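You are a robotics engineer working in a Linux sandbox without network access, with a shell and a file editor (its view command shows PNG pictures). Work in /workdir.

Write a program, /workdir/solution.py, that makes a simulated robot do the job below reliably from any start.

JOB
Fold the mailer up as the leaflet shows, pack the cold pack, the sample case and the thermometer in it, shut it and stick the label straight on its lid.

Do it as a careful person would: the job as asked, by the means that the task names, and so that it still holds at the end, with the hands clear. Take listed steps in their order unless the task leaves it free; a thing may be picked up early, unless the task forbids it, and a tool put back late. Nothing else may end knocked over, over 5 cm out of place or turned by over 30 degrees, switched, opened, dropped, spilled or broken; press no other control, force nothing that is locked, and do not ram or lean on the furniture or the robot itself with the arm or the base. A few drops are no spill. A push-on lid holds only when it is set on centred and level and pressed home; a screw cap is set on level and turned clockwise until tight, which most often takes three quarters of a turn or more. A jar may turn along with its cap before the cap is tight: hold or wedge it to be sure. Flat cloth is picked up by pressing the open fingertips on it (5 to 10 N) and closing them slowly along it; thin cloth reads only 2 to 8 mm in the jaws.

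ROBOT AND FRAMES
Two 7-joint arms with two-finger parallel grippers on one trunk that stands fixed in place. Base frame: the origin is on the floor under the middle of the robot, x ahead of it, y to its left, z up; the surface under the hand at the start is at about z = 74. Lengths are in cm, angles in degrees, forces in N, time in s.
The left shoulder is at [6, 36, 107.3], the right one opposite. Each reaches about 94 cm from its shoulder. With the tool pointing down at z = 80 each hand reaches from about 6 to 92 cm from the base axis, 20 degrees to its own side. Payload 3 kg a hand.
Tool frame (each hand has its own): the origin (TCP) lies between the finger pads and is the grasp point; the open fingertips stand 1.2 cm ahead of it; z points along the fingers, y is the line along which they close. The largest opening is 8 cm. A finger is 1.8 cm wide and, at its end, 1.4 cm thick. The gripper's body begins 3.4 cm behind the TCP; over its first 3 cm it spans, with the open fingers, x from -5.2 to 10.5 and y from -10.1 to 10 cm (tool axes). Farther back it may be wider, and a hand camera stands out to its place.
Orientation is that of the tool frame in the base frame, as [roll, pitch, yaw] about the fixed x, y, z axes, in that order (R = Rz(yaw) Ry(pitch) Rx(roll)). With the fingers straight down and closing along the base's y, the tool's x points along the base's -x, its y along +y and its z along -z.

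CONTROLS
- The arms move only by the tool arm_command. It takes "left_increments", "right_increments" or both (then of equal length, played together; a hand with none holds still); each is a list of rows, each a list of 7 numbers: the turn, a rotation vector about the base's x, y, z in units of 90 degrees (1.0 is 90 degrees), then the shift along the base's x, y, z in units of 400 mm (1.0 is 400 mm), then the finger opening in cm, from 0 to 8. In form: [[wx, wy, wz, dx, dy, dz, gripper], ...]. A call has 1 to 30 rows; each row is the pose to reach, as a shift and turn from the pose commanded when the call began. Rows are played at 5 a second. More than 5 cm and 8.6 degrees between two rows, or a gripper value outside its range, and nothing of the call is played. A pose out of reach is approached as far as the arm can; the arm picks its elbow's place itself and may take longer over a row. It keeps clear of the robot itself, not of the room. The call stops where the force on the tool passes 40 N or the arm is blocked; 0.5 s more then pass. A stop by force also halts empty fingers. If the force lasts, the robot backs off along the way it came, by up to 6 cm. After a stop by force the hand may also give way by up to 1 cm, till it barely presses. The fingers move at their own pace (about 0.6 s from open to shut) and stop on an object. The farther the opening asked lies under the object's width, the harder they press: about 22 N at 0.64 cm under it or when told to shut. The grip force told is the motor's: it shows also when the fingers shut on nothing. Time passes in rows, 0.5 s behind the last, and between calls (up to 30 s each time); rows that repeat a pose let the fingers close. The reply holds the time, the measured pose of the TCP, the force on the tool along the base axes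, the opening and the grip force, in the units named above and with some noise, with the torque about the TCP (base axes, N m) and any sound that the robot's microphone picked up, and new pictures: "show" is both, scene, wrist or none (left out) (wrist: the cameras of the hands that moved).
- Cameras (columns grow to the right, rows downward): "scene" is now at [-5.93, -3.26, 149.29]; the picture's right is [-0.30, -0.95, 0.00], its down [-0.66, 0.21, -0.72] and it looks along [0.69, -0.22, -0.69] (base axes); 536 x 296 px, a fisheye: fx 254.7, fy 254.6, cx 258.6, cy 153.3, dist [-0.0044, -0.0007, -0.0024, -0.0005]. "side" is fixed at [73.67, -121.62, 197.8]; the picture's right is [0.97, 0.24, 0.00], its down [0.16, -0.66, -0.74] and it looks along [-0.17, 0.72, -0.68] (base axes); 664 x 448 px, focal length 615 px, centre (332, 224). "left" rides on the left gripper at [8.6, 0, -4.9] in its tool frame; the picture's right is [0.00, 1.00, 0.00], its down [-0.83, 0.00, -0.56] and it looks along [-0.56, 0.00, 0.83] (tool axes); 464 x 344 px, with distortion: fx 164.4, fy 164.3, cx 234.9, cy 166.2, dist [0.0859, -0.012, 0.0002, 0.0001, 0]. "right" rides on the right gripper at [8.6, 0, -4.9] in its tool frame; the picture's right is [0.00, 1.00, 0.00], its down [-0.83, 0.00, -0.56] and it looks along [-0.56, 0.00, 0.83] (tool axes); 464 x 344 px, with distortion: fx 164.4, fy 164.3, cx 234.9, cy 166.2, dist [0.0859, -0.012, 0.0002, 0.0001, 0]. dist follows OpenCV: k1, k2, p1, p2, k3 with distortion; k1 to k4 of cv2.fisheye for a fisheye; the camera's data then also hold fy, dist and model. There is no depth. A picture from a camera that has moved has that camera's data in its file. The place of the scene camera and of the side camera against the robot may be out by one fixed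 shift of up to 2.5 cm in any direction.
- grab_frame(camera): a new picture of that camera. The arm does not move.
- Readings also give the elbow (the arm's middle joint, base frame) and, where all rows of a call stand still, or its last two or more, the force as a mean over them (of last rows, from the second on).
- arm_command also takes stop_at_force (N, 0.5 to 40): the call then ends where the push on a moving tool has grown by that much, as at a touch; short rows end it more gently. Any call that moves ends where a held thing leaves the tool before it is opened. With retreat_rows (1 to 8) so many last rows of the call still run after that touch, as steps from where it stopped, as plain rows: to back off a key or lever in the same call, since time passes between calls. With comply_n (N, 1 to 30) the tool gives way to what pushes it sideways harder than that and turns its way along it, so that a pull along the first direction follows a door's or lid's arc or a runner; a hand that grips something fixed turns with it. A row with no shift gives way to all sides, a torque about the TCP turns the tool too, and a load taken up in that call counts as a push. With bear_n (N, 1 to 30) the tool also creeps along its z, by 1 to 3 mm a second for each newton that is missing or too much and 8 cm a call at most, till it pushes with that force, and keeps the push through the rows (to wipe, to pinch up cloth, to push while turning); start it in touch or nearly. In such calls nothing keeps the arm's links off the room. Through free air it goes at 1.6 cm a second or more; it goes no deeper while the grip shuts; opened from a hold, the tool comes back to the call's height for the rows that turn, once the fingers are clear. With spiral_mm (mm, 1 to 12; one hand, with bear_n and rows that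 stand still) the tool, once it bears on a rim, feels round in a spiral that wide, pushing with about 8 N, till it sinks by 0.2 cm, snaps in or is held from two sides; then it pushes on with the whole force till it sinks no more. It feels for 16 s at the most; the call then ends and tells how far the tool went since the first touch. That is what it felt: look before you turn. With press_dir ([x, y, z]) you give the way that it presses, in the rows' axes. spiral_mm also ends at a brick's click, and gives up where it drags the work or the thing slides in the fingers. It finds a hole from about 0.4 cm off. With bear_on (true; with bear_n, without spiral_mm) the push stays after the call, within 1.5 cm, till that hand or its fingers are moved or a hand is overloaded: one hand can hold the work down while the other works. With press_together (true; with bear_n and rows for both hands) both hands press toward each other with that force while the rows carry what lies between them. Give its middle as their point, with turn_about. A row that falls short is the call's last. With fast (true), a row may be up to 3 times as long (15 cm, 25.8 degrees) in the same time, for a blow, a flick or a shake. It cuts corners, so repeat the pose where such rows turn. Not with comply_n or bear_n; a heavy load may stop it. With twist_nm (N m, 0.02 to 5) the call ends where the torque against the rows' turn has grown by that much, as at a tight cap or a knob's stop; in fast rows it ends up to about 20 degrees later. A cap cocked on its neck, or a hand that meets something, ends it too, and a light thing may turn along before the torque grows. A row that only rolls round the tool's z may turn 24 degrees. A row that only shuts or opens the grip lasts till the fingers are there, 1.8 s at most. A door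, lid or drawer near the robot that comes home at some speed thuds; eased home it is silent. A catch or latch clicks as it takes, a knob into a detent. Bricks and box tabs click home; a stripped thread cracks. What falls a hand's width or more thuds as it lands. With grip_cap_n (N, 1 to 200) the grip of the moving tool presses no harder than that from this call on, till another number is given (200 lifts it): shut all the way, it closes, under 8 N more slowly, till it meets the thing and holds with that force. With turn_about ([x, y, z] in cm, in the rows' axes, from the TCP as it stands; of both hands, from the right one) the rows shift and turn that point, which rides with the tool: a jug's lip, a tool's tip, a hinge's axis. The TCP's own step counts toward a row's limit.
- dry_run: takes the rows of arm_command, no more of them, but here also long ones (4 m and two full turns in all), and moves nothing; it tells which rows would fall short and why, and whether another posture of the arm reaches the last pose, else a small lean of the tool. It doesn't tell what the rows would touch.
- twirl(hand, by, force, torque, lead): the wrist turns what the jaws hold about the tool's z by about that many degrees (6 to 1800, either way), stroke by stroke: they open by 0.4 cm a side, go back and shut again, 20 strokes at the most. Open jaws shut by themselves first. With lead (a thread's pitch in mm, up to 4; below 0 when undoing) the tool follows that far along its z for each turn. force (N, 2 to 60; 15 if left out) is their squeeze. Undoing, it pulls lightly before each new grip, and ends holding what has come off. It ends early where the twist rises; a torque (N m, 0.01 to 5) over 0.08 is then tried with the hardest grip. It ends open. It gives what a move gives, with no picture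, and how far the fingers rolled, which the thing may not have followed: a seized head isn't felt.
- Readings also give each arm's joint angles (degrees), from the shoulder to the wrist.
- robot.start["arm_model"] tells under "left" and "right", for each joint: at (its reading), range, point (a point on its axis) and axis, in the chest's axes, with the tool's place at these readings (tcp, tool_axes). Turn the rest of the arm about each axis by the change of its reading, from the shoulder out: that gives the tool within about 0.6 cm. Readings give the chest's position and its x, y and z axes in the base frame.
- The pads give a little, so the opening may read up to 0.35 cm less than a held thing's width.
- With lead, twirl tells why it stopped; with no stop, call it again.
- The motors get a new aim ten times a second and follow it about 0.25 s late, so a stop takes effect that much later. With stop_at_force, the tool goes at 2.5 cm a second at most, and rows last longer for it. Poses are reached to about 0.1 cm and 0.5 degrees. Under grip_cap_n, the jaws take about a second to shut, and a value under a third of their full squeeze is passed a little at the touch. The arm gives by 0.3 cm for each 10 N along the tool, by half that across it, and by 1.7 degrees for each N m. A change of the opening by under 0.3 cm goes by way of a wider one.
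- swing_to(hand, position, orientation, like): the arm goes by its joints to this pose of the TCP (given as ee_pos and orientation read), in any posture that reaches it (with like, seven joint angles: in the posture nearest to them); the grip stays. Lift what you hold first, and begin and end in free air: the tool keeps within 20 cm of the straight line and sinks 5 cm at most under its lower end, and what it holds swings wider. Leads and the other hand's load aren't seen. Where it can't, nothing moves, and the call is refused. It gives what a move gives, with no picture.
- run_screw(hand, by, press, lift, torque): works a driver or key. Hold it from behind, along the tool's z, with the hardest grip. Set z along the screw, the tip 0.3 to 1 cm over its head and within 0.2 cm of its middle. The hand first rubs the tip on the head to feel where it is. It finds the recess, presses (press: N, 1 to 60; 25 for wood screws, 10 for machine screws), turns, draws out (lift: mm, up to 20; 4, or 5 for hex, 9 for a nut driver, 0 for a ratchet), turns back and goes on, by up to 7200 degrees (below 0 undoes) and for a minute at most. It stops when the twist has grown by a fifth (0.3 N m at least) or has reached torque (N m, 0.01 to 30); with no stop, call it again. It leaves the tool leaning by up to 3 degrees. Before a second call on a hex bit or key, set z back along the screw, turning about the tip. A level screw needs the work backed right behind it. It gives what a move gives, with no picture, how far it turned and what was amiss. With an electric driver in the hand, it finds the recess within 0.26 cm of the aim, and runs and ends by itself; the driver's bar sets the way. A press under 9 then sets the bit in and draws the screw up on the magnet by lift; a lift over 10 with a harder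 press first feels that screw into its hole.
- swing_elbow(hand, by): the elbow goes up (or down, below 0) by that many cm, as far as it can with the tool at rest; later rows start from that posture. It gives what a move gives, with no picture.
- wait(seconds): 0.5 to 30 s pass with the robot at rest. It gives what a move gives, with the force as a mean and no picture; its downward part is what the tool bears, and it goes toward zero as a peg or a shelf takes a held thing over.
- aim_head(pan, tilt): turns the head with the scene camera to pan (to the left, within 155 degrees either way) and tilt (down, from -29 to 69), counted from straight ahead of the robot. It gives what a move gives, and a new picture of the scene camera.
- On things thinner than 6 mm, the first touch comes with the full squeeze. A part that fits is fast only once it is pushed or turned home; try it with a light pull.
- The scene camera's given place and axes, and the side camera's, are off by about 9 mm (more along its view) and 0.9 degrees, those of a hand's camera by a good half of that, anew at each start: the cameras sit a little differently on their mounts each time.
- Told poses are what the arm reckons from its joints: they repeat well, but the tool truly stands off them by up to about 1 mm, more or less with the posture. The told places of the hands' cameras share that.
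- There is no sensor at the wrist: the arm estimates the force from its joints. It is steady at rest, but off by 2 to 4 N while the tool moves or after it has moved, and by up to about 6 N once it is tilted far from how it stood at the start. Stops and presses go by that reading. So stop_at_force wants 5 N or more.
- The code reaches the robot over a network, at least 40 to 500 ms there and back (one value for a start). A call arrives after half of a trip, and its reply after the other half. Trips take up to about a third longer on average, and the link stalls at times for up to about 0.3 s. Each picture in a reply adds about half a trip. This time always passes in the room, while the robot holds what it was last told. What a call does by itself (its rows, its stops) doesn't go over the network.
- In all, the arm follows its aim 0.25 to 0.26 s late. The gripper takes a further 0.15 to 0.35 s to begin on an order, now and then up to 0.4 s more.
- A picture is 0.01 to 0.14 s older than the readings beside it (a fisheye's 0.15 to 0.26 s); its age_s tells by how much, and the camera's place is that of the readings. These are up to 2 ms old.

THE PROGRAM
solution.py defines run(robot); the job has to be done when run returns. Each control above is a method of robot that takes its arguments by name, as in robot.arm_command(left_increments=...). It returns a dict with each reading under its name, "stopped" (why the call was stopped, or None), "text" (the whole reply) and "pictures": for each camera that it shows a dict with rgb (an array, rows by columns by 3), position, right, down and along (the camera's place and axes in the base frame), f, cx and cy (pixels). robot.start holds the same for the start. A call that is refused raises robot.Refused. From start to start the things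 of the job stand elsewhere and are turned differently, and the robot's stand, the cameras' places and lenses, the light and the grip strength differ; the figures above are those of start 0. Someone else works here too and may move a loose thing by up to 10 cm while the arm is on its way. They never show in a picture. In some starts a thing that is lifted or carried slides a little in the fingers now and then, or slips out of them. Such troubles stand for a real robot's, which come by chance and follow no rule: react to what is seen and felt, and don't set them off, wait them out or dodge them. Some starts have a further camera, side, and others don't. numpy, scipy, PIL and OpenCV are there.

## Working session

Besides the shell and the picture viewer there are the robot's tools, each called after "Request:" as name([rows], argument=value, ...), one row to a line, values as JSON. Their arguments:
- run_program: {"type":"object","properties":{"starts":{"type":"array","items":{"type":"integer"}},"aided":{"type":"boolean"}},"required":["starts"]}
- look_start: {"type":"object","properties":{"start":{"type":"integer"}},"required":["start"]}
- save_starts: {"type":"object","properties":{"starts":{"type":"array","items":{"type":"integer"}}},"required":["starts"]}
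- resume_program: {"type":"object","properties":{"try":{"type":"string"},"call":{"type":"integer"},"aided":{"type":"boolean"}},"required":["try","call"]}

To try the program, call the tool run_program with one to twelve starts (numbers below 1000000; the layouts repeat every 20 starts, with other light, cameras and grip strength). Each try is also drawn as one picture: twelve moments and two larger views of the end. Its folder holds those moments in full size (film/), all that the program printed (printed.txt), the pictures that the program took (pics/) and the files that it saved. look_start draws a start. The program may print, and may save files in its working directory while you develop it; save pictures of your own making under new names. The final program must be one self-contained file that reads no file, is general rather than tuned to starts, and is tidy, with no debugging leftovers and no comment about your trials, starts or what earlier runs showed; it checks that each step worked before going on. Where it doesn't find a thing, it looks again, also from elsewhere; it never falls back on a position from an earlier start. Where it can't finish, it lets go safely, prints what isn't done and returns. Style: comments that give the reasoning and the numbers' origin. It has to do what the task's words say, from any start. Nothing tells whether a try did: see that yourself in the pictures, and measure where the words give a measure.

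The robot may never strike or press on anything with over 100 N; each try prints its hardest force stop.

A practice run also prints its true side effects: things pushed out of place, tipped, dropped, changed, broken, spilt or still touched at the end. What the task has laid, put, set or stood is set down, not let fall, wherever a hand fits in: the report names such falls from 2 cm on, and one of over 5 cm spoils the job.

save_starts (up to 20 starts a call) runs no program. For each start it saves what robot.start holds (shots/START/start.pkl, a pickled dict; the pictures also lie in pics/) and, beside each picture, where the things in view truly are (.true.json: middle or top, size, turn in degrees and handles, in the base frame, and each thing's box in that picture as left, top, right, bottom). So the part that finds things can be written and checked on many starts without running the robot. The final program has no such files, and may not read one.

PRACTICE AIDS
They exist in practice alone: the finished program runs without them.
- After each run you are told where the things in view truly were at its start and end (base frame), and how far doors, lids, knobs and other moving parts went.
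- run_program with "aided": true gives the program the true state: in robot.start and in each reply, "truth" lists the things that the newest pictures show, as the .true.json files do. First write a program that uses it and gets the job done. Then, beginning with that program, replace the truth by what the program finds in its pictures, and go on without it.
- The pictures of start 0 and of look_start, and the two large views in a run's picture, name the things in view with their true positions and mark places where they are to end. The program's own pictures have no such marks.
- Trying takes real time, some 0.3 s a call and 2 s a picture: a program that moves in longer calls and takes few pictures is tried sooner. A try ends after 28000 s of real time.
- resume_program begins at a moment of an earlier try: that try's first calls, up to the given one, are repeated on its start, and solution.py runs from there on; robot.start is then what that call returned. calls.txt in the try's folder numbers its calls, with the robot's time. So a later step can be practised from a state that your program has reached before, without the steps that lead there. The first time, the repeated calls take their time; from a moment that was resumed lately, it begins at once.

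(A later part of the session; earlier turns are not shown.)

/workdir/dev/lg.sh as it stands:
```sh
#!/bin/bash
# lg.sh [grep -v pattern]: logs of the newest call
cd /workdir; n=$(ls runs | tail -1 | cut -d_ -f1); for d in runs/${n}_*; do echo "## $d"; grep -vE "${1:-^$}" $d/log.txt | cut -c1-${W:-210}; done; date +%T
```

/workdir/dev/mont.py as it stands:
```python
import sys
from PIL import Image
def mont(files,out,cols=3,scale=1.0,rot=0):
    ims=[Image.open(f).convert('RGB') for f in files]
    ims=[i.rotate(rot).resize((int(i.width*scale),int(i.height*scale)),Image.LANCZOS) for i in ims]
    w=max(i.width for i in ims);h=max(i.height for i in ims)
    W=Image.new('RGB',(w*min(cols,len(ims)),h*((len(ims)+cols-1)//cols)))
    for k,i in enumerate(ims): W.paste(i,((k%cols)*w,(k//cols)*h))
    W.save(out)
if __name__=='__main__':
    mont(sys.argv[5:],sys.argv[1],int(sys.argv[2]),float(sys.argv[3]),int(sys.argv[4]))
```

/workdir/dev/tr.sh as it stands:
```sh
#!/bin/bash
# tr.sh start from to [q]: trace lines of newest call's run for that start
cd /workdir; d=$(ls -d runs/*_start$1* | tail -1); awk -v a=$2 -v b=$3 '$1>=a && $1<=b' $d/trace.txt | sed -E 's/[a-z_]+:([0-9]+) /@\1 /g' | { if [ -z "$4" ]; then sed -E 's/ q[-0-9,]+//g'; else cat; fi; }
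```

Request:
run_program(starts=[29,22,24,25], aided=true)

```text
start 29: the program ran to its end; ended at 462 s after 222 calls; force stops 0; side effects: none; picture: runs/060_start29/film.png
truly, at the start (base frame, cm): mailer middle [51.7, -2.6, 74.1], turned -85.0 degrees; cold pack middle [73.6, 22.5, 74.9], turned -68.0 degrees; mailer inside top [52.1, -2.6, 74.3], turned -85.0 degrees; sample case middle [61.6, 32.2, 75.0], turned -71.0 degrees; thermometer middle [43.3, 40.1, 74.8], turned -149.0 degrees; label middle [49.9, -40.9, 81.5], turned -92.0 degrees; mailer right back ear middle [62.2, -14.6, 74.1], turned to 0.0 degrees (shut 90.0, open 0.0); mailer right lid wing middle [71.7, -12.5, 74.1], turned to 0.0 degrees (shut 90.0, open 0.0); mailer back wall middle [61.2, -1.8, 74.1], turned to -0.0 degrees (shut 90.0, open 0.0); mailer right outer wall middle [52.9, -16.1, 74.1], turned to 0.0 degrees (shut 90.0, open 0.0); mailer lid middle [70.6, -1.0, 74.1], turned to 0.0 degrees (shut 90.0, open 0.0); mailer right wall top middle [53.2, -19.6, 74.1], turned to 0.0 degrees (shut 90.0, open 0.0); mailer right inner wall middle [53.5, -23.0, 74.1], turned to 0.0 degrees (shut 90.0, open 0.0); mailer left inner wall middle [49.9, 17.7, 74.1], turned to 0.0 degrees (shut 90.0, open 0.0); mailer tuck flap middle [79.6, -0.2, 74.1], turned to -0.0 degrees (shut 90.0, open 0.0); mailer left wall top middle [50.2, 14.3, 74.1], turned to 0.0 degrees (shut 90.0, open 0.0)
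truly, at the end (base frame, cm): mailer middle [48.2, 0.8, 74.1], turned -90.0 degrees; mailer inside top [48.6, 0.8, 74.3], turned -90.0 degrees; sample case middle [61.6, 32.2, 75.0], turned -71.0 degrees; thermometer middle [43.3, 40.1, 74.8], turned -149.0 degrees; label middle [49.9, -40.9, 81.5], turned -92.0 degrees; mailer left front ear middle [42.9, 10.9, 78.2], turned to 87.8 degrees (shut 90.0, open 0.0); mailer left inner wall middle [48.2, 12.3, 80.7], turned to 67.9 degrees (shut 90.0, open 0.0); mailer front wall middle [40.3, 0.8, 76.9], turned to 62.0 degrees (shut 90.0, open 0.0); mailer left wall top middle [48.2, 15.2, 79.3], turned to 42.0 degrees (shut 90.0, open 0.0); mailer left outer wall middle [48.2, 13.2, 76.6], turned to 50.0 degrees (shut 90.0, open 0.0); mailer left back ear middle [53.3, 11.1, 78.1], turned to 84.5 degrees (shut 90.0, open 0.0); mailer right front ear middle [42.4, -10.9, 77.9], turned to 53.6 degrees (shut 90.0, open 0.0); mailer lid middle [59.8, 0.8, 85.6], turned to 0.8 degrees (shut 90.0, open 0.0); mailer left lid wing middle [59.9, 12.3, 85.7], turned to 0.7 degrees (shut 90.0, open 0.0); mailer back wall middle [55.9, 0.8, 77.0], turned to 65.1 degrees (shut 90.0, open 0.0); mailer tuck flap middle [63.5, 0.8, 93.8], turned to 0.0 degrees (shut 90.0, open 0.0)
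truly, parts that move: mailer right back ear turns from 90 (shut) to 0 (open) degrees: 0 at the start, 0 to 136.1 on the way, 66.2 at the end; mailer right lid wing turns from 90 (shut) to 0 (open) degrees: 0 at the start, 0 to 1.4 on the way, 1.4 at the end; mailer back wall turns from 90 (shut) to 0 (open) degrees: -0 at the start, -0 to 135.8 on the way, 65.1 at the end; mailer right outer wall turns from 90 (shut) to 0 (open) degrees: 0 at the start, -0.6 to 1.3 on the way, 0.5 at the end; mailer lid turns from 90 (shut) to 0 (open) degrees: 0 at the start, 0 to 0.8 on the way, 0.8 at the end; mailer right wall top turns from 90 (shut) to 0 (open) degrees: 0 at the start, -0.1 to 1.2 on the way, 1.2 at the end; mailer right inner wall turns from 90 (shut) to 0 (open) degrees: 0 at the start, 0 to 0.4 on the way, 0.4 at the end; mailer left inner wall turns from 90 (shut) to 0 (open) degrees: 0 at the start, 0 to 121 on the way, 67.9 at the end

start 22: the program crashed; ended at 516 s after 276 calls; force stops 1, the hardest at 40 N; side effects: send box right front ear is still touched; send box right back ear is still touched; picture: runs/060_start22/film.png
truly, at the start (base frame, cm): mailer middle [52.9, -2.3, 74.1], turned -90.0 degrees; cold pack middle [56.8, 33.9, 74.9], turned 95.0 degrees; mailer inside top [53.3, -2.3, 74.3], turned -90.0 degrees; sample case middle [69.3, 25.7, 75.0], turned -29.0 degrees; thermometer middle [67.8, 41.1, 74.8], turned 145.0 degrees; label middle [60.2, -29.9, 81.5], turned -124.0 degrees; mailer right wall top middle [52.8, -19.3, 74.1], turned to 0.0 degrees (shut 90.0, open 0.0); mailer right outer wall middle [52.8, -15.8, 74.1], turned to 0.0 degrees (shut 90.0, open 0.0); mailer right inner wall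 middle [52.7, -22.8, 74.1], turned to 0.0 degrees (shut 90.0, open 0.0); mailer right front ear middle [43.4, -15.1, 74.1], turned to -0.0 degrees (shut 90.0, open 0.0); mailer right back ear middle [62.2, -15.3, 74.1], turned to 0.0 degrees (shut 90.0, open 0.0); label feeder middle [63.1, -31.9, 77.7], turned -124.0 degrees; mailer front wall middle [43.4, -2.3, 74.1], turned to 0.0 degrees (shut 90.0, open 0.0); mailer back wall middle [62.4, -2.4, 74.1], turned to -0.0 degrees (shut 90.0, open 0.0); mailer right lid wing middle [71.9, -14.0, 74.1], turned to 0.0 degrees (shut 90.0, open 0.0); mailer left inner wall middle [53.0, 18.1, 74.1], turned to 0.0 degrees (shut 90.0, open 0.0)
truly, at the end (base frame, cm): mailer middle [48.0, -2.7, 74.4], turned -90.0 degrees; cold pack middle [57.3, 40.0, 74.9], turned 95.0 degrees; mailer inside top [48.4, -2.7, 74.5], turned -90.0 degrees; sample case middle [70.9, 30.9, 75.0], turned -29.0 degrees; thermometer middle [67.8, 41.1, 74.8], turned 145.0 degrees; label middle [60.2, -29.9, 81.5], turned -124.0 degrees; mailer right back ear middle [51.6, -13.8, 77.1], turned to 68.0 degrees (shut 90.0, open 0.0); mailer right front ear middle [44.1, -14.1, 77.1], turned to 62.1 degrees (shut 90.0, open 0.0); mailer right outer wall middle [47.9, -16.2, 74.2], turned to 1.4 degrees (shut 90.0, open 0.0); mailer right wall top middle [47.9, -19.7, 74.2], turned to 0.1 degrees (shut 90.0, open 0.0); mailer right lid wing middle [54.2, -14.6, 86.8], turned to -0.4 degrees (shut 90.0, open 0.0); mailer right inner wall middle [47.9, -23.1, 74.2], turned to -0.1 degrees (shut 90.0, open 0.0); mailer back wall middle [54.4, -2.8, 77.5], turned to 90.7 degrees (shut 90.0, open 0.0); mailer front wall middle [41.6, -2.7, 77.5],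 turned to 90.5 degrees (shut 90.0, open 0.0); mailer lid middle [54.3, -3.0, 86.9], turned to -0.4 degrees (shut 90.0, open 0.0); mailer tuck flap middle [54.3, -3.2, 95.9], turned to 0.0 degrees (shut 90.0, open 0.0)
truly, parts that move: mailer right wall top turns from 90 (shut) to 0 (open) degrees: 0 at the start, -2.4 to 0.1 on the way, 0.1 at the end; mailer right outer wall turns from 90 (shut) to 0 (open) degrees: 0 at the start, -5.3 to 3.4 on the way, 1.4 at the end; mailer right inner wall turns from 90 (shut) to 0 (open) degrees: 0 at the start, -2.1 to 0 on the way, -0.1 at the end; mailer right front ear turns from 90 (shut) to 0 (open) degrees: -0 at the start, -0 to 129.5 on the way, 62.1 at the end; mailer right back ear turns from 90 (shut) to 0 (open) degrees: 0 at the start, 0 to 138.1 on the way, 68 at the end; mailer front wall turns from 90 (shut) to 0 (open) degrees: 0 at the start, -19.6 to 121.5 on the way, 90.5 at the end; mailer back wall turns from 90 (shut) to 0 (open) degrees: -0 at the start, -0 to 136 on the way, 90.7 at the end; mailer right lid wing turns from 90 (shut) to 0 (open) degrees: 0 at the start, -0.5 to 0.4 on the way, -0.4 at the end
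Traceback (most recent call last):
  File "solution.py", line 1497, in run
    step(*args)
    ~~~~^^^^^^^
  File "solution.py", line 1601, in f
    try: step(*a)
         ~~~~^^^^
  File "solution.py", line 1232, in lock_left_side
    self.roll_flap('left')
    ~~~~~~~~~~~~~~^^^^^^^^
  File "solution.py", line 1204, in roll_flap
    raise Failed(f'the tabs of the {hand} wall have not clicked')
<run_path>.Failed: the tabs of the left wall have not clicked

During handling of the above exception, another exception occurred:

Traceback (most recent call last):
  File "solution.py", line 1500, in run
    if _ < TRIES - 1: job.back_off()
                      ~~~~~~~~~~~~^^
  File "solution.py", line 1489, in back_off
    rig.home(hand)
    ~~~~~~~~^^^^^^
  File "solution.py", line 571, in home
    self.move(hand, self.aim[hand]._replace(tip=pose.tip))
    ~~~~~~~~~^^^^^^^^^^^^^^^^^^^^^^^^^^^^^^^^^^^^^^^^^^^^^
  File "solution.py", line 516, in move
    self.together({hand: list(poses)}, **pace)
    ~~~~~~~~~~~~~^^^^^^^^^^^^^^^^^^^^^^^^^^^^^
  File "solution.py", line 500, in together
    raise Failed('the arm stopped: ' + stopped)
<run_path>.Failed: the arm stopped: stopped in row 7 (left hand): the arm was blocked (forearm on something outside); the commanded pose is now the measured one

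start 24: the program crashed; ended at 422 s after 209 calls; force stops 1, the hardest at 40 N; side effects: send box left side is still touched; send box left inner is still touched; send box left roll is still touched; picture: runs/060_start24/film.png
truly, at the start (base frame, cm): mailer middle [38.1, -4.2, 74.1], turned -112.0 degrees; cold pack middle [60.7, 26.3, 74.9], turned -154.0 degrees; mailer inside top [38.5, -4.4, 74.3], turned -112.0 degrees; sample case middle [42.6, 44.2, 75.0], turned 91.0 degrees; thermometer middle [42.0, 27.4, 74.8], turned 145.0 degrees; label middle [57.4, -38.0, 81.5], turned -80.0 degrees; mailer tuck flap middle [64.0, -14.9, 74.1], turned to -0.0 degrees (shut 90.0, open 0.0); mailer right lid wing middle [51.4, -22.2, 74.1], turned to 0.0 degrees (shut 90.0, open 0.0); mailer lid middle [55.6, -11.4, 74.1], turned to -0.0 degrees (shut 90.0, open 0.0); label feeder middle [60.9, -37.4, 77.7], turned -80.0 degrees; mailer left inner wall middle [45.9, 14.7, 74.1], turned to 0.0 degrees (shut 90.0, open 0.0); mailer back wall middle [47.0, -7.9, 74.1], turned to -0.0 degrees (shut 90.0, open 0.0); mailer right back ear middle [42.0, -19.7, 74.1], turned to 0.0 degrees (shut 90.0, open 0.0); mailer left lid wing middle [60.1, -0.8, 74.1], turned to 0.0 degrees (shut 90.0, open 0.0); mailer left wall top middle [44.6, 11.5, 74.1], turned to 0.0 degrees (shut 90.0, open 0.0); mailer left outer wall middle [43.2, 8.3, 74.1], turned to 0.0 degrees (shut 90.0, open 0.0)
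truly, at the end (base frame, cm): mailer middle [40.7, 16.1, 93.1], turned -106.0 degrees; cold pack middle [60.7, 26.3, 74.9], turned -154.0 degrees; sample case middle [42.6, 44.2, 75.0], turned 91.0 degrees; thermometer middle [38.9, 32.9, 74.8], turned 144.0 degrees; label middle [57.4, -38.0, 81.5], turned -80.0 degrees; mailer left wall top middle [47.5, 22.2, 100.7], turned to 94.5 degrees (shut 90.0, open 0.0); mailer left outer wall middle [45.5, 23.9, 99.1], turned to 88.6 degrees (shut 90.0, open 0.0); mailer left inner wall middle [45.2, 21.5, 98.4], turned to 52.2 degrees (shut 90.0, open 0.0); mailer left lid wing middle [57.3, 21.6, 99.6], turned to 0.2 degrees (shut 90.0, open 0.0); mailer front wall middle [38.3, 13.9, 99.7], turned to 85.3 degrees (shut 90.0, open 0.0); mailer back wall middle [47.4, 15.6, 90.1], turned to 85.3 degrees (shut 90.0, open 0.0); mailer lid middle [54.4, 11.5, 94.9], turned to -0.4 degrees (shut 90.0, open 0.0); mailer tuck flap middle [61.1, 7.5, 99.4], turned to 0.0 degrees (shut 90.0, open 0.0); mailer right front ear middle [37.3, 4.2, 93.4], turned to 63.2 degrees (shut 90.0, open 0.0); mailer right back ear middle [42.9, 5.5, 87.7], turned to 68.8 degrees (shut 90.0, open 0.0); mailer right outer wall middle [37.3, 4.2, 87.7], turned to 0.9 degrees (shut 90.0, open 0.0)
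truly, parts that move: mailer tuck flap turns from 90 (shut) to 0 (open) degrees: -0 at the start, -0 to 0.1 on the way, 0 at the end; mailer right lid wing turns from 90 (shut) to 0 (open) degrees: 0 at the start, 0 to 0.5 on the way, 0.4 at the end; mailer lid turns from 90 (shut) to 0 (open) degrees: -0 at the start, -0.4 to 0.7 on the way, -0.4 at the end; mailer left inner wall turns from 90 (shut) to 0 (open) degrees: 0 at the start, 0 to 56.8 on the way, 52.2 at the end; mailer back wall turns from 90 (shut) to 0 (open) degrees: -0 at the start, -0 to 135.3 on the way, 85.3 at the end; mailer right back ear turns from 90 (shut) to 0 (open) degrees: 0 at the start, -0.1 to 137.2 on the way, 68.8 at the end; mailer left lid wing turns from 90 (shut) to 0 (open) degrees: 0 at the start, 0 to 0.2 on the way, 0.2 at the end; mailer left wall top turns from 90 (shut) to 0 (open) degrees: 0 at the start, 0 to 99.5 on the way, 94.5 at the end
Traceback (most recent call last):
  File "solution.py", line 1497, in run
    step(*args)
    ~~~~^^^^^^^
  File "solution.py", line 1601, in f
    try: step(*a)
         ~~~~^^^^
  File "solution.py", line 1232, in lock_left_side
    self.roll_flap('left')
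    ~~~~~~~~~~~~~~^^^^^^^^
  File "solution.py", line 1190, in roll_flap
    rig.move(hand, box.pose([u * s, 0, z], axes(-90), grip), rest=3)
    ~~~~~~~~^^^^^^^^^^^^^^^^^^^^^^^^^^^^^^^^^^^^^^^^^^^^^^^^^^^^^^^^
  File "solution.py", line 516, in move
    self.together({hand: list(poses)}, **pace)
    ~~~~~~~~~~~~~^^^^^^^^^^^^^^^^^^^^^^^^^^^^^
  File "solution.py", line 500, in together
    raise Failed('the arm stopped: ' + stopped)
<run_path>.Failed: the arm stopped: stopped in row 2 (right hand): the force on the tool passed its limit at 40 N (the readings are from after the stop); the commanded pose is now the measured one

During handling of the above exception, another exception occurred:

Traceback (most recent call last):
  File "solution.py", line 1500, in run
    if _ < TRIES - 1: job.back_off()
                      ~~~~~~~~~~~~^^
  File "solution.py", line 1489, in back_off
    rig.home(hand)
    ~~~~~~~~^^^^^^
  File "solution.py", line 571, in home
    self.move(hand, self.aim[hand]._replace(tip=pose.tip))
    ~~~~~~~~~^^^^^^^^^^^^^^^^^^^^^^^^^^^^^^^^^^^^^^^^^^^^^
  File "solution.py", line 516, in move
    self.together({hand: list(poses)}, **pace)
    ~~~~~~~~~~~~~^^^^^^^^^^^^^^^^^^^^^^^^^^^^^
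  File "solution.py", line 500, in together
    raise Failed('the arm stopped: ' + stopped)
<run_path>.Failed: the arm stopped: stopped in row 7 (left hand): the arm was blocked (forearm on something outside); the commanded pose is now the measured one

start 25: the program crashed; ended at 854 s after 496 calls; force stops 0; side effects: none; picture: runs/060_start25/film.png
truly, at the start (base frame, cm): mailer middle [37.0, -1.4, 74.1], turned -85.0 degrees; cold pack middle [48.1, 35.5, 74.9], turned -144.0 degrees; mailer inside top [37.4, -1.4, 74.3], turned -85.0 degrees; sample case middle [34.5, 32.2, 75.0], turned -101.0 degrees; thermometer middle [57.7, 28.6, 74.8], turned -161.0 degrees; label middle [60.8, -24.7, 81.5], turned -81.0 degrees; label feeder middle [64.3, -24.2, 77.7], turned -81.0 degrees; mailer right lid wing middle [56.9, -11.4, 74.1], turned to 0.0 degrees (shut 90.0, open 0.0); mailer left inner wall middle [35.3, 18.9, 74.1], turned to 0.0 degrees (shut 90.0, open 0.0); mailer right back ear middle [47.4, -13.5, 74.1], turned to 0.0 degrees (shut 90.0, open 0.0); mailer lid middle [55.8, 0.1, 74.1], turned to -0.0 degrees (shut 90.0, open 0.0); mailer tuck flap middle [64.8, 0.9, 74.1], turned to -0.0 degrees (shut 90.0, open 0.0); mailer left wall top middle [35.6, 15.5, 74.1], turned to 0.0 degrees (shut 90.0, open 0.0); mailer back wall middle [46.5, -0.6, 74.1], turned to -0.0 degrees (shut 90.0, open 0.0); mailer leaflet middle [84.6, 0.0, 87.3], turned -90.0 degrees; mailer left back ear middle [45.3, 12.2, 74.1], turned to 0.0 degrees (shut 90.0, open 0.0)
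truly, at the end (base frame, cm): mailer middle [54.6, -3.9, 74.1], turned -102.0 degrees; cold pack middle [54.2, -9.2, 75.2], turned -102.0 degrees; mailer inside top [55.0, -4.0, 74.3], turned -102.0 degrees; sample case middle [56.1, 0.4, 75.3], turned -103.0 degrees; thermometer middle [55.3, -4.6, 75.1], turned -103.0 degrees; label middle [60.8, -24.7, 81.5], turned -81.0 degrees; mailer right lid wing middle [53.9, -13.2, 84.4], turned to 90.0 degrees (shut 90.0, open 0.0); label feeder middle [64.3, -24.2, 77.7], turned -81.0 degrees; mailer right wall top middle [52.5, -13.7, 80.5], turned to 80.5 degrees (shut 90.0, open 0.0); mailer right back ear middle [56.1, -14.5, 77.3], turned to 89.6 degrees (shut 90.0, open 0.0); mailer right outer wall middle [52.5, -14.0, 77.3], turned to 89.6 degrees (shut 90.0, open 0.0); mailer right inner wall middle [52.6, -13.3, 77.5], turned to 98.8 degrees (shut 90.0, open 0.0); mailer lid middle [57.7, -4.6, 85.6], turned to 36.2 degrees (shut 90.0, open 0.0); mailer tuck flap middle [51.6, -3.3, 90.6], turned to 61.4 degrees (shut 90.0, open 0.0); mailer back wall middle [61.0, -5.3, 77.3], turned to 87.5 degrees (shut 90.0, open 0.0); mailer left lid wing middle [57.7, 4.9, 84.4], turned to 87.9 degrees (shut 90.0, open 0.0)
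truly, parts that move: mailer right lid wing turns from 90 (shut) to 0 (open) degrees: 0 at the start, -0.2 to 167.1 on the way, 90 at the end; mailer left inner wall turns from 90 (shut) to 0 (open) degrees: 0 at the start, 0 to 101.5 on the way, 96.6 at the end; mailer right back ear turns from 90 (shut) to 0 (open) degrees: 0 at the start, 0 to 167 on the way, 89.6 at the end; mailer lid turns from 90 (shut) to 0 (open) degrees: -0 at the start, -2.5 to 69.2 on the way, 36.2 at the end; mailer tuck flap turns from 90 (shut) to 0 (open) degrees: -0 at the start, -0 to 104.2 on the way, 61.4 at the end; mailer left wall top turns from 90 (shut) to 0 (open) degrees: 0 at the start, 0 to 99.7 on the way, 82.7 at the end; mailer back wall turns from 90 (shut) to 0 (open) degrees: -0 at the start, -0.1 to 136 on the way, 87.5 at the end; mailer left back ear turns from 90 (shut) to 0 (open) degrees: 0 at the start, 0 to 158 on the way, 89.5 at the end
Traceback (most recent call last):
  File "solution.py", line 1497, in run
    step(*args)
    ~~~~^^^^^^^
  File "solution.py", line 1601, in f
    try: step(*a)
         ~~~~^^^^
  File "solution.py", line 1437, in shut_lid
    self.check('left', lid=84, tuck=75)
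    ~~~~~~~~~~^^^^^^^^^^^^^^^^^^^^^^^^^
  File "solution.py", line 963, in check
    raise Failed(f'the {name} panel stands at {self.folds[name]:.0f} degrees only')
<run_path>.Failed: the lid panel stands at 36 degrees only

During handling of the above exception, another exception occurred:

Traceback (most recent call last):
  File "solution.py", line 1500, in run
    if _ < TRIES - 1: job.back_off()
                      ~~~~~~~~~~~~^^
  File "solution.py", line 1489, in back_off
    rig.home(hand)
    ~~~~~~~~^^^^^^
  File "solution.py", line 571, in home
    self.move(hand, self.aim[hand]._replace(tip=pose.tip))
    ~~~~~~~~~^^^^^^^^^^^^^^^^^^^^^^^^^^^^^^^^^^^^^^^^^^^^^
  File "solution.py", line 516, in move
    self.together({hand: list(poses)}, **pace)
    ~~~~~~~~~~~~~^^^^^^^^^^^^^^^^^^^^^^^^^^^^^
  File "solution.py", line 500, in together
    raise Failed('the arm stopped: ' + stopped)
<run_path>.Failed: the arm stopped: stopped in row 3 (left hand): the arm was blocked; the commanded pose is now the measured one
```

```bash
cd /workdir; dev/lg.sh '^  k|^  table|^== [0-9] '
```

```text
## runs/060_start22
   TEXT 99 lift_front_wall:1103 stopped in row 2 (left hand): the force on the tool passed its limit at 40 N (the readings are from after the stop); the commanded pose is now the measured one
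FAIL Failed('the arm stopped: stopped in row 2 (left hand): the force on the tool passed its limit at 40 N (the readings are from after the stop); the commanded pose is now the measured one') lift_front_wall:11
  truth FW=4 [53.5, -2.3, 74.1] -89.0
FAIL Failed('the tabs of the left wall have not clicked') lock_left_side:1232 roll_flap:1204
  truth BW=91 FW=91 LBE=88 LFE=88 LIW=66 LOW=89 LWT=50 RBE=69 RFE=64 ROW=3 [48.0, -2.7, 74.7] -90.0
   TEXT 276 back_off:1489 the left forearm leant on something, up to 70 N | hardest press of base, trunk or arm so far: 35 N | stopped in row 7 (left hand): the arm was blocked (forearm on somethi
   ELBOW 276 back_off:1489 7,43,139
## runs/060_start24
   ELBOW 108 hold_for:1037 carry:1029 -1,42,139
   TEXT 198 lock_left_side:1232 roll_flap:1190 stopped in row 2 (right hand): the force on the tool passed its limit at 40 N (the readings are from after the stop); the commanded pose is now the measured one
FAIL Failed('the arm stopped: stopped in row 2 (right hand): the force on the tool passed its limit at 40 N (the readings are from after the stop); the commanded pose is now the measured one') lock_left_side:12
  truth BW=89 FW=91 LBE=90 LFE=90 LIW=56 LOW=90 LWT=99 RBE=66 RFE=63 [48.0, -3.2, 74.2] -90.0
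   TEXT 209 back_off:1489 the left forearm leant on something, up to 56 N | stopped in row 7 (left hand): the arm was blocked (forearm on something outside); the commanded pose is now the measured
   ELBOW 209 back_off:1489 7,44,139
## runs/060_start25
   ELBOW 154 hold_for:1037 carry:1029 -1,42,139
   TEXT 164 fold_back_wall:1130 the left wrist leant on something, up to 4 N
   TEXT 165 fold_back_wall:1131 the left wrist leant on something, up to 5 N
   ELBOW 188 fold_left_ears:1210 fold_ears:1159 9,42,139
   TEXT 248 lock_left_side:1232 roll_flap:1198 heard: click, click
== 10 lock the right side call 293 t=537
   TEXT 304 lock_right_side:1246 roll_flap:1198 heard: click, click
== 11 pack the cold pack call 315 t=585
== 12 pack the sample case call 347 t=627
== 13 pack the thermometer call 379 t=671
== 14 fold the right wing call 410 t=711
== 15 fold the tuck call 431 t=745
== 16 fold the left wing call 440 t=760
== 17 shut the lid call 465 t=800
   TEXT 481 shut_lid:1428 right hand out of reach, approached as far as the arm can: row 4 (row 4: the arm would meet the other arm; short by 0.3 cm and 0.0 degrees)
FAIL Failed('the lid panel stands at 36 degrees only') shut_lid:1437 check:963
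  truth BW=88 FW=89 LBE=90 LFE=90 LIW=97 LLW=88 LOW=90 LWT=83 L=36 RBE=90 RFE=90 RIW=99 RLW=90 ROW=90 RWT=80 TF=61 [54.6, -3.9, 74.1] -102.0
   ELBOW 494 back_off:1487 -0,43,139
   ELBOW 495 back_off:1488 -0,43,139
   TEXT 496 back_off:1489 the left forearm leant on something, up to 15 N | stopped in row 3 (left hand): the arm was blocked; the commanded pose is now the measured one
   ELBOW 496 back_off:1489 -1,44,138
## runs/060_start29
   TEXT 190 lock_left_side:1232 roll_flap:1198 heard: click, click
FAIL Failed('the mailer is not clearly in sight') lock_left_side:1234 check:960 watch:951
  truth BW=65 FW=62 LBE=84 LFE=88 LIW=68 LOW=50 LWT=42 RBE=66 RFE=54 [48.2, 0.8, 74.1] -90.0
FAIL Failed('the mailer is not clearly in sight') lock_left_side:1223 hold_for:1036 take_front:991 approach:967 watch:951
  truth BW=65 FW=62 LBE=84 LFE=88 LIW=68 LOW=50 LWT=42 RBE=66 RFE=54 [48.2, 0.8, 74.1] -90.0
18:07:12
```

```bash
cd /workdir; dev/tr.sh 29 182 196; echo; dev/tr.sh 24 190 199; echo; dev/tr.sh 22 246 267; grep -A4 "^== 7" runs/060_start2[249]/log.txt | cut -d/ -f2- | cut -c1-140 | grep " k"
```

```text
182 @1232 @1198 l:48.00,8.98,78.68 f0,4,3 o0.91 r:48.07,-13.46,80.23 f-1,-1,11 o1.19
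183 @1232 @1198 l:48.04,8.89,78.72 f0,5,4 o1.01 r:48.07,-13.49,80.22 f-1,-3,10 o1.15
184 @1232 @1198 l:47.97,8.95,78.55 f1,2,1 o0.88 r:48.08,-13.48,80.24 f-0,-1,9 o1.19
185 @1232 @1198 l:47.92,9.08,78.47 f0,-1,-0 o0.98 r:48.05,-13.39,80.27 f0,-1,10 o1.23
186 @1232 @1198 l:47.97,9.13,78.49 f-1,-3,1 o1.15 r:48.05,-13.39,80.27 f0,-1,11 o1.23
187 @1232 @1198 l:47.97,9.09,78.45 f-1,4,2 o0.98 r:48.04,-13.41,80.26 f0,-1,11 o1.23
188 @1232 @1198 l:47.96,9.04,78.57 f-0,4,1 o0.91 r:48.04,-13.47,80.25 f-1,-3,10 o1.19
189 @1232 @1198 l:48.00,8.95,78.68 f-1,6,4 o0.94 r:48.03,-13.49,80.24 f-1,-3,9 o1.19
190 @1232 @1198 l:48.04,8.86,78.75 f0,6,4 o1.12 r:48.03,-13.52,80.23 f-0,-4,9 o1.15
191 @1232 @1199 l:47.96,8.91,78.52 f2,5,2 o0.88 r:48.05,-13.48,80.26 f-1,-2,10 o1.15
192 @1232 @1200 l:47.95,8.88,78.54 f2,-1,1 o2.52 r:48.05,-13.47,80.27 f-0,-2,10 o1.19
193 @1232 @1201 l:47.91,8.86,87.18 f2,0,0 o2.48 r:48.01,-13.38,79.98 f1,0,3 o1.26
194 @1233 l:47.98,8.89,87.21 f2,0,1 o2.48 r:48.06,-19.31,90.29 f-2,0,2 o1.26
195 @960 @947 l:43.99,18.00,99.08 f1,0,0 o2.48 r:48.07,-19.32,90.29 f-0,1,2 o1.26
196 @960 @947 l:43.99,17.96,99.13 f1,0,0 o7.98 r:48.07,-19.32,90.29 f-1,1,2 o1.26

190 @1229 @1015 l:41.59,4.99,84.83 f0,1,-2 o3.99 r:48.11,-15.51,80.32 f-0,-3,10 o1.08
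191 @1229 @1016 l:41.57,5.05,91.21 f-0,2,-2 o3.99 r:48.11,-15.51,80.32 f-1,-3,10 o1.08
192 @960 @947 l:43.07,15.98,99.12 f0,1,-1 o3.99 r:48.10,-15.49,80.33 f-1,-6,11 o1.08
193 @960 @947 l:43.08,15.98,99.13 f-1,1,-2 o7.98 r:48.10,-15.52,80.32 f-1,-5,11 o1.08
195 @1232 @1185 l:47.95,22.17,81.32 f0,2,1 o3.99 r:48.10,-15.51,80.33 f-0,-4,9 o1.12
196 @1232 @1186 l:48.00,6.67,82.10 f0,4,2 o4.72 r:48.10,-15.49,80.32 f-0,-4,9 o1.12
197 @1232 @1186 l:48.04,5.83,78.45 f0,2,4 o3.29 r:48.09,-15.50,80.33 f-0,-5,10 o1.12
198 @1232 @1190 l:47.99,6.00,78.40 f-1,3,-0 o2.45 r:48.08,-15.51,80.45 f2,-4,4 o1.15

246 @960 @947 l:43.13,15.98,99.13 f1,0,-2 o3.98 r:48.11,-15.48,80.28 f-1,-1,14 o1.12
247 @960 @947 l:43.13,15.97,99.15 f1,-0,-1 o7.98 r:48.11,-15.52,80.27 f-1,0,14 o1.12
249 @1232 @1185 l:48.08,22.14,81.40 f-0,0,-0 o3.98 r:48.10,-15.50,80.28 f-2,0,14 o1.12
250 @1232 @1186 l:48.03,6.65,82.15 f-0,1,1 o4.16 r:48.10,-15.48,80.26 f-2,1,13 o1.12
251 @1232 @1186 l:48.05,5.81,78.45 f0,-1,3 o3.09 r:48.09,-15.49,80.30 f-1,0,15 o1.14
252 @1232 @1190 l:47.99,6.21,78.43 f-0,-0,-0 o2.31 r:48.09,-15.49,80.30 f-2,0,15 o1.14
253 @1232 @1190 l:48.06,6.55,78.59 f0,1,3 o1.87 r:48.10,-15.46,80.29 f-2,2,14 o1.14
254 @1232 @1198 l:48.06,6.79,78.57 f0,6,1 o1.3 r:48.11,-15.47,80.30 f-2,0,14 o1.14
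255 @1232 @1198 l:48.04,6.95,78.60 f2,0,-0 o1.04 r:48.12,-15.46,80.31 f-2,1,15 o1.14
256 @1232 @1198 l:48.01,6.97,78.59 f2,-0,1 o0.96 r:48.12,-15.45,80.31 f-3,1,15 o1.17
257 @1232 @1198 l:48.01,6.97,78.61 f1,2,1 o0.91 r:48.12,-15.45,80.31 f-3,1,15 o1.17
258 @1232 @1198 l:48.02,6.90,78.71 f0,2,3 o0.91 r:48.12,-15.47,80.30 f-2,0,15 o1.17
259 @1232 @1198 l:48.04,6.87,78.74 f0,4,6 o1.01 r:48.11,-15.47,80.30 f-2,-0,14 o1.14
260 @1232 @1198 l:48.03,6.96,78.61 f2,-1,1 o0.91 r:48.10,-15.41,80.32 f-2,1,14 o1.17
261 @1232 @1198 l:48.00,7.01,78.61 f3,-3,2 o0.96 r:48.10,-15.40,80.32 f-2,0,15 o1.17
262 @1232 @1198 l:48.01,7.08,78.57 f2,-5,3 o1.14 r:48.09,-15.39,80.32 f-1,1,14 o1.17
263 @1232 @1198 l:48.01,7.07,78.54 f1,2,1 o0.99 r:48.09,-15.39,80.32 f-1,1,15 o1.17
264 @1232 @1198 l:48.05,7.03,78.59 f-0,5,2 o0.91 r:48.08,-15.42,80.30 f-2,0,14 o1.17
265 @1232 @1198 l:48.09,6.97,78.77 f-0,6,5 o0.96 r:48.08,-15.46,80.28 f-2,-1,12 o1.14
266 @1232 @1198 l:48.10,6.81,78.70 f-0,7,5 o1.12 r:48.11,-15.49,80.31 f-2,-0,13 o1.12
267 @1232 @1199 l:48.01,6.94,78.53 f1,3,-1 o0.86 r:48.12,-15.45,80.33 f-2,-0,15 o1.14
060_start22/log.txt-  k28r 0.99 48,-3,-90 err -0.1,0.0,-0.0
060_start22/log.txt-  k29l 1.00 48,-3,-90 err -0.0,-0.0,-0.3 F=97/91 B=90/91 LO=43 RBE=67/68
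060_start24/log.txt-  k25r 0.97 48,-3,-90 err -0.1,0.1,0.4
060_start24/log.txt-  k26l 0.96 48,-3,-90 err 0.0,-0.0,0.1 F=89/91 B=89/89 LO=43 RBE=67/67
060_start29/log.txt-  k24r 0.98 48,-1,-90 err -0.2,0.1,0.1
060_start29/log.txt-  k25l 0.99 48,-1,-90 err -0.1,0.1,-0.3 F=94/91 B=88/87 LO=44 RBE=67/69
060_start29/log.txt-  k26l 0.59 48,-1,-90 err -0.3,-1.7,-0.3 B=88 LO=90 LT=83/42 LI=97/68 RFE=67/54
060_start29/log.txt-  k29r 0.77 48,-1,-90 err -0.3,-1.7,-0.3 LO=90/50
060_start29/log.txt-  k30r 0.60 48,-1,-90 err -0.3,-1.7,-0.3
060_start29/log.txt-  k31r 0.58 48,-1,-90 err -0.3,-1.7,-0.3
```

```bash
cd /workdir; grep -A14 "^== 16" runs/060_start25/log.txt | cut -c1-140 | grep " k"; dev/tr.sh 25 470 489; sed -n 1103p runs/060_start22/solution.py; dev/tr.sh 22 95 99; ls runs/060_start25/fail*; python3 dev/mont.py pics/m.png 2 1 0 runs/060_start25/fail*_s*.png
```

```text
  k70r 0.98 48,-3,-92 err -0.0,-0.1,-0.9 T=33/31
  k71l 0.97 48,-3,-91 err -0.1,0.2,0.4
  k72l 0.97 48,-3,-90 err -0.0,0.2,0.7
  k73l 0.96 48,-2,-90 err -0.0,0.2,1.4
  k74l 0.99 47,-2,-89 err -0.1,0.2,0.6 LW=91/88
  k75l 0.99 47,-2,-89 err -0.0,0.2,0.6
  k76r 0.99 47,-3,-90 err -0.1,-0.1,-0.5
  k77r 1.00 47,-3,-90 err -0.1,-0.1,-0.5
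  k78l 0.97 55,-4,-101 err 0.0,0.3,0.8 L=36 T=61/61
471 @967 @947 l:43.31,16.33,99.13 f1,0,2 o8.0 r:45.05,-21.35,99.18 f-0,-2,-0 o4.02
472 @967 @947 l:43.31,16.34,99.13 f1,1,2 o8.0 r:45.05,-21.35,99.18 f-0,-2,-0 o8.0
474 @1418 @970 l:56.36,-2.75,103.10 f2,1,-0 o0.0 r:45.05,-21.39,99.18 f-0,-2,0 o8.0
475 @971 @947 l:56.32,-2.77,103.18 f2,0,0 o0.0 r:45.07,-21.69,99.16 f1,-0,-0 o8.0
477 @1425 l:45.40,-2.39,91.72 f0,-1,6 o0.0 r:45.07,-21.69,99.16 f0,-1,0 o8.0
478 @1425 l:43.87,-2.27,90.03 f-1,0,7 o0.0 r:45.07,-21.69,99.16 f1,-1,0 o8.0
479 @1426 l:43.83,-2.23,89.98 f-1,0,6 o0.0 r:57.32,-28.72,94.41 f1,-2,-1 o8.0
480 @1427 l:43.83,-2.20,89.96 f-0,1,4 o0.0 r:56.98,-2.71,80.29 f1,-0,-3 o8.0
481 @1428 l:43.82,-2.21,89.94 f-1,2,4 o0.0 r:55.89,-2.71,80.37 f1,-1,-1 o8.0
482 @1429 l:39.14,-2.14,81.67 f4,2,3 o0.0 r:55.89,-2.70,80.35 f1,-1,-0 o8.0
483 @1431 l:39.21,-2.23,89.17 f2,1,2 o0.0 r:55.90,-2.71,80.35 f1,-1,-0 o8.0
484 @1432 l:39.22,-2.24,89.15 f2,1,0 o0.0 r:57.23,-28.73,94.37 f2,-1,-1 o8.0
485 @1433 l:43.64,-2.26,84.32 f-0,0,4 o0.0 r:57.22,-28.74,94.37 f3,-1,1 o8.0
486 @1433 l:43.38,-2.30,82.08 f-1,1,2 o0.0 r:57.22,-28.74,94.38 f2,-1,-0 o8.0
487 @1435 l:43.33,-2.24,91.18 f-1,1,1 o0.0 r:57.23,-28.74,94.36 f2,-1,1 o8.0
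488 @960 @947 l:43.22,16.29,99.13 f2,0,3 o8.0 r:57.22,-28.74,94.38 f1,-2,-0 o8.0
            if stroke(0, 40, felt + 0.02 - CARD * (not on_table), push):
95 @1103 l:54.89,0.84,75.78 f4,-2,15 o0.0 r:39.14,-4.56,75.36 f0,1,1 o0.0
96 @1103 l:54.89,0.84,75.78 f4,-1,15 o0.0 r:39.29,-4.55,75.37 f-1,2,1 o0.0
97 @1103 l:54.89,0.84,75.78 f4,-2,15 o0.0 r:39.33,-4.56,75.38 f-5,3,1 o0.0
98 @1103 l:54.90,0.84,75.78 f5,-2,14 o0.0 r:39.36,-4.57,75.40 f-7,2,2 o0.0
99 @1103 l:54.94,0.87,75.97 f-1,1,3 o0.0 r:39.40,-4.59,75.38 f-0,1,1 o0.0
runs/060_start25/fail489_side.png
runs/060_start25/fail490_scene.png
runs/060_start25/fail491_left.png
runs/060_start25/fail492_right.png
```

View /workdir/pics/m.png

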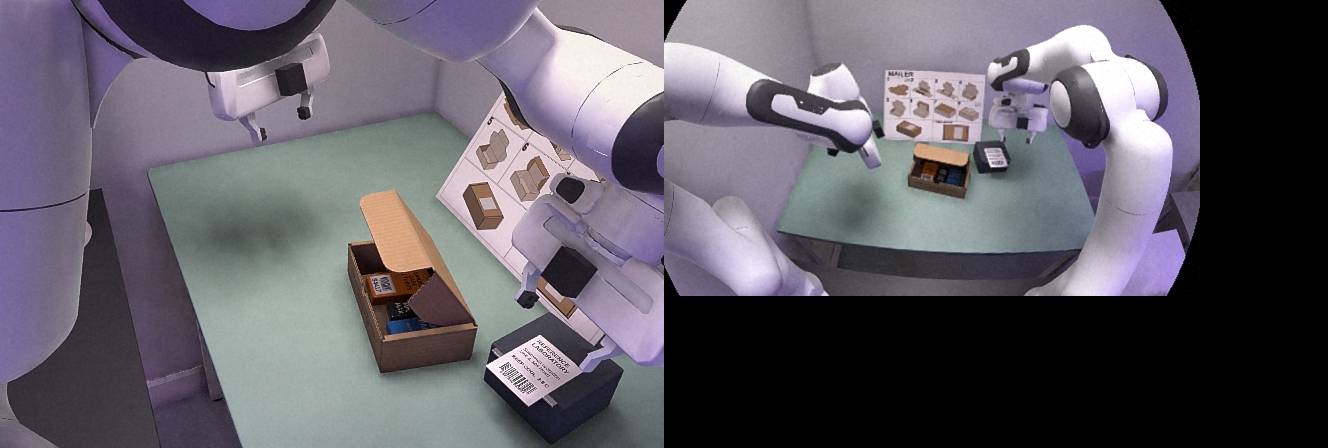

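```bash
cd /workdir; grep -c click runs/041*/printed.txt runs/041*/log.txt; tail -22 runs/041*/log.txt | cut -c1-220; grep -n "def shut" -A32 dev/e19.py dev/ops5.py | cut -d- -f3- | cut -c1-200 | head -50
```

```text
runs/041_start14/printed.txt:0
runs/041_start14/log.txt:0
[shut] t=495.1 M [49.2, -4.4, 74.1] -96.0 0 BW=91.2 FW=88.8 LIW=97.1 LOW=89.6 L=45.8 RFE=89.6 RIW=99.0 RLW=89.4 ROW=89.6 RWT=80.2 TF=110.3
  ((36, 112)) l:-0.03,-6.00,10.00 f-0,-2,3 o0.0 q15,34,-4,-76 r:-0.00,7.72,2.91 f-0,2,1 o7.99 q43,-13,31,-149
[shut] t=497.5 M [49.3, -4.5, 74.1] -96.0 0 BW=91.2 FW=88.8 LIW=97.1 LOW=89.6 L=56.9 RFE=89.6 RIW=99.0 RLW=89.4 ROW=89.6 RWT=80.2 TF=110.1
  ((27, 112)) l:-0.07,-6.48,8.13 f-2,-2,3 o0.0 q18,33,-8,-77 r:0.01,7.72,2.90 f0,2,1 o7.99 q43,-13,31,-149
[shut] t=499.7 M [49.3, -4.5, 74.1] -95.0 0 BW=91.2 FW=88.8 LIW=97.1 LOW=89.6 L=66.1 RIW=99.0 RLW=89.4 ROW=89.6 RWT=80.2 TF=109.2
  ((22, 109)) l:-0.03,-6.78,7.15 f-0,-4,1 o0.0 q20,33,-10,-77 r:0.02,7.73,2.90 f1,2,1 o7.99 q43,-13,31,-149
[shut] t=501.5 M [49.3, -4.6, 74.1] -95.0 0 BW=91.2 FW=88.8 LIW=97.1 LOW=89.6 L=70.8 RLW=89.4 ROW=89.6 RWT=80.2 TF=105.4
  ((19, 105)) l:-0.03,-7.04,6.46 f-2,-2,1 o0.0 q20,33,-11,-77 r:0.01,7.72,2.90 f0,3,1 o7.99 q43,-13,31,-149
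[shut] t=503.2 M [49.3, -4.6, 74.1] -95.0 0 BW=91.2 FW=88.8 LIW=97.1 LOW=89.6 L=74.1 RLW=89.4 ROW=89.6 RWT=80.2 TF=101.0
[let] t=505.2 M [49.1, -4.6, 74.1] -95.0 0 BW=91.2 FW=84.0 LIW=97.1 LOW=89.6 L=66.8 RFE=89.5 RLW=89.4 ROW=89.6 RWT=80.2 TF=97.8
  (20) l:-0.00,-3.07,11.23 f-0,2,3 o0.0 q-6,29,9,-71
[press] t=511.5 M [49.1, -4.6, 74.2] -95.0 0 BW=91.2 FW=84.0 LIW=97.1 LOW=89.6 L=67.5 RFE=89.5 RLW=89.4 ROW=89.6 RWT=80.2 TF=97.8
  (10) l:-0.05,-3.59,9.09 f-2,1,1 o0.0 q-2,31,7,-73
[press] t=514.0 M [49.1, -4.6, 74.2] -95.0 0 BW=91.2 FW=84.0 LIW=97.1 LLW=90.6 LOW=89.6 LWT=82.2 L=78.7 RFE=89.6 RLW=89.4 ROW=89.6 RWT=80.2 TF=96.1
  (4) l:-0.05,-3.73,7.89 f-2,2,2 o0.0 q-0,32,5,-74
[press] t=516.2 M [49.1, -4.6, 74.1] -95.0 0 BW=91.2 FW=84.0 LIW=97.1 LLW=90.6 LOW=89.6 LWT=82.2 L=84.8 RFE=89.6 RLW=89.4 RWT=80.2 TF=93.0
  (0) l:-0.07,-3.76,7.13 f-1,-0,2 o0.0 q1,33,4,-75
[press] t=518.2 M [49.1, -4.6, 74.1] -95.0 0 BW=91.2 FW=84.0 LIW=97.0 LOW=89.6 LWT=82.2 L=88.6 RFE=89.6 RIW=99.0 RLW=89.4 ROW=89.6 RWT=80.2 TF=90.4
  (-1) l:-0.08,-3.78,6.82 f-2,-0,2 o0.0 q1,33,4,-75
[press] t=519.8 M [49.1, -4.6, 74.1] -95.0 0 BW=91.2 FW=84.0 LIW=97.0 LOW=89.6 L=90.1 RFE=89.6 RIW=99.0 RLW=89.4 ROW=89.6 RWT=80.2 TF=89.2
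[done] t=521.6 M [49.1, -4.6, 74.1] -95.0 0 BW=91.2 FW=84.0 LIW=97.0 LOW=89.6 LWT=82.2 L=90.1 RFE=89.6 RIW=99.0 ROW=89.6 RWT=80.2 TF=89.2
[end] t=521.6 M [49.1, -4.6, 74.1] -95.0 0 BW=91.2 FW=84.0 LIW=97.0 LOW=89.6 LWT=82.2 L=90.1 RFE=89.6 RIW=99.0 ROW=89.6 RWT=80.2 TF=89.2
dev/ops5.py:38:def shut(g,F,h,U=0):
    s=SG(h)
    def P(ph,t,back=0,r=3.9):
        e=ph-t; lean=np.interp(e,[-80,-10,10,60],[14,12,25,30]); A=axes(90-90*s,-90,lean)
        return F.pose([U,*(tuck_pt(ph,t,r,.15+back)-np.array([cosd(lean),sind(lean)])*(1.4 if e<=lean else -1.4))],A)
    g.move(**{h:[P(92,34,2,7),P(92,34,.6,4.8)]},hold=1)
    for st in [(90,50,0,4.8),(88,62,0,5.2),(86,80,0,3.6),(82,95),(72,104),(60,107),(48,108),(36,108),(27,108),(22,107),(19,104)]:
        g.move(**{h:P(*st)},step=.6,turn=4); g.say(st,F); g.look('shut',h,'side')
    g.move(**{h:[P(19,104,1),F.pose([0,-8,14],axes(90-90*s))]}); g.look('let',h,'side')
    A=axes(90-90*s); Q=lambda ph:F.pose([0,6.62-11.8*cosd(ph)+1.4,6.6+11.8*sind(ph)],A)
    g.move(**{h:Q(34)})
    for ph in (20,10,4,0,-1):
        g.move(**{h:Q(ph)},step=.4); g.say(ph,F); g.look('press',h,'side')
    rise(g,h,14); g.look('done',h,'side')
def pack(g,name,u,lean,depth=1.0):
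  for k in range(3):
    g.look('item','side','left'); F=g.mailer()
    t=g.T[name]; w,l,hh=t['size']; c=t['centre']; h='left'
    az=(t['yaw']+90-60)%180+60
    W=Frame(c[0],c[1],0); A=axes(az); o=min(8,w+2)
    if not k: g.move(left=[F.pose([-27,-3,12],axes(-90)),W.pose([0,0,12],A)])
    g.move(left=[W.pose([0,0,4],A,o),W.pose([0,0,hh-depth],A,o)],step=2)
    g.move(left=W.pose([0,0,hh-depth],A,0),hold=3); g.say('grip',W,[h]); print(g.last['left_grip_force'])
    g.move(left=W.pose([0,0,10],A,0),step=1.5); g.say('lift',W,[h])
    if g.last['left_opening']<1: continue
    A=axes(-90,180,lean); z=2.3 if not lean else .5+(hh-depth)*cosd(lean)+w/2*sind(abs(lean))
    g.move(left=F.pose([-29,-2,10],A)); g.look('via','side'); F=g.mailer()
    g.move(left=F.pose([-17,-2,10],A)); g.look('near','side'); F=g.mailer()
    g.move(left=F.pose([u,-1,10],A)); g.look('hover','side','left','right'); F=g.mailer()
    g.move(left=[F.pose([u,.4,9],A),F.pose([u,.4,z+1],A)],step=2); g.move(left=F.pose([u,.4,z],A),step=.3); g.say('in',F,[h])
    g.move(left=F.pose([u,.4,z],A,w+.45),hold=3); p,R,o=g.cmd[h]; g.move(left=(p-9*R[:,2],R,o)); g.look('out',h,'side'); print(g.T[name]['centre'],g.T[name]['yaw']); break
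def stop_pose(F,dv=0,dz=0,du=0): return F.pose([du,6.7+.875+dv,3.5+dz],axes(90,90,12),8)
dev/ops5.py:70:def shut(g,F,h,U=0):
    s=SG(h); o=OTHER[h]
    def P(ph,t,back=0,r=3.9):
        e=ph-t; lean=np.interp(e,[-80,-10,10,60],[14,12,25,30]); A=axes(90-90*s,-90,lean)
        return F.pose([U,*(tuck_pt(ph,t,r,.15+back)-np.array([cosd(lean),sind(lean)])*(1.4 if e<=lean else -1.4))],A)
    g.move(**{h:[P(92,34,2,7),P(92,34,.6,4.8)]},hold=1)
    for st in [(90,50,0,4.8),(88,62,0,3.2),(86,80,0,3.6),(82,95),(72,106),(62,110),(48,112),(36,112),(27,112),(22,109),(19,105)]:
        g.move(**{h:P(*st)},step=.6,turn=4); g.say(st,F); g.look('shut',h,'side')
        if st[0]==62:
            g.move(**{o:[stop_pose(F,4,6,-26*s),stop_pose(F,4,2),stop_pose(F,2)]}); g.move(**{o:stop_pose(F,.1)},step=.5); g.say('stop',F); g.look('stop',o,'side')
    g.move(**{h:[P(19,104,1),F.pose([0,-8,14],axes(90-90*s,-90,10))]}); g.look('let',h,'side')
    A=axes(90-90*s,-90,10); Q=lambda ph:F.pose([0,6.62-11.8*cosd(ph)+1.4,6.85+11.8*sind(ph)],A)
    g.move(**{o:[stop_pose(F,3,1),stop_pose(F,4,8,-26*s)]})
    g.move(**{h:Q(34)})
    for ph in (20,10,4,0,-1):
        g.move(**{h:Q(ph)},step=.4); g.say(ph,F); g.look('press',h,'side')
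    rise(g,h,14); g.look('done',h,'side')
def tilted(h,fwd,out):
```

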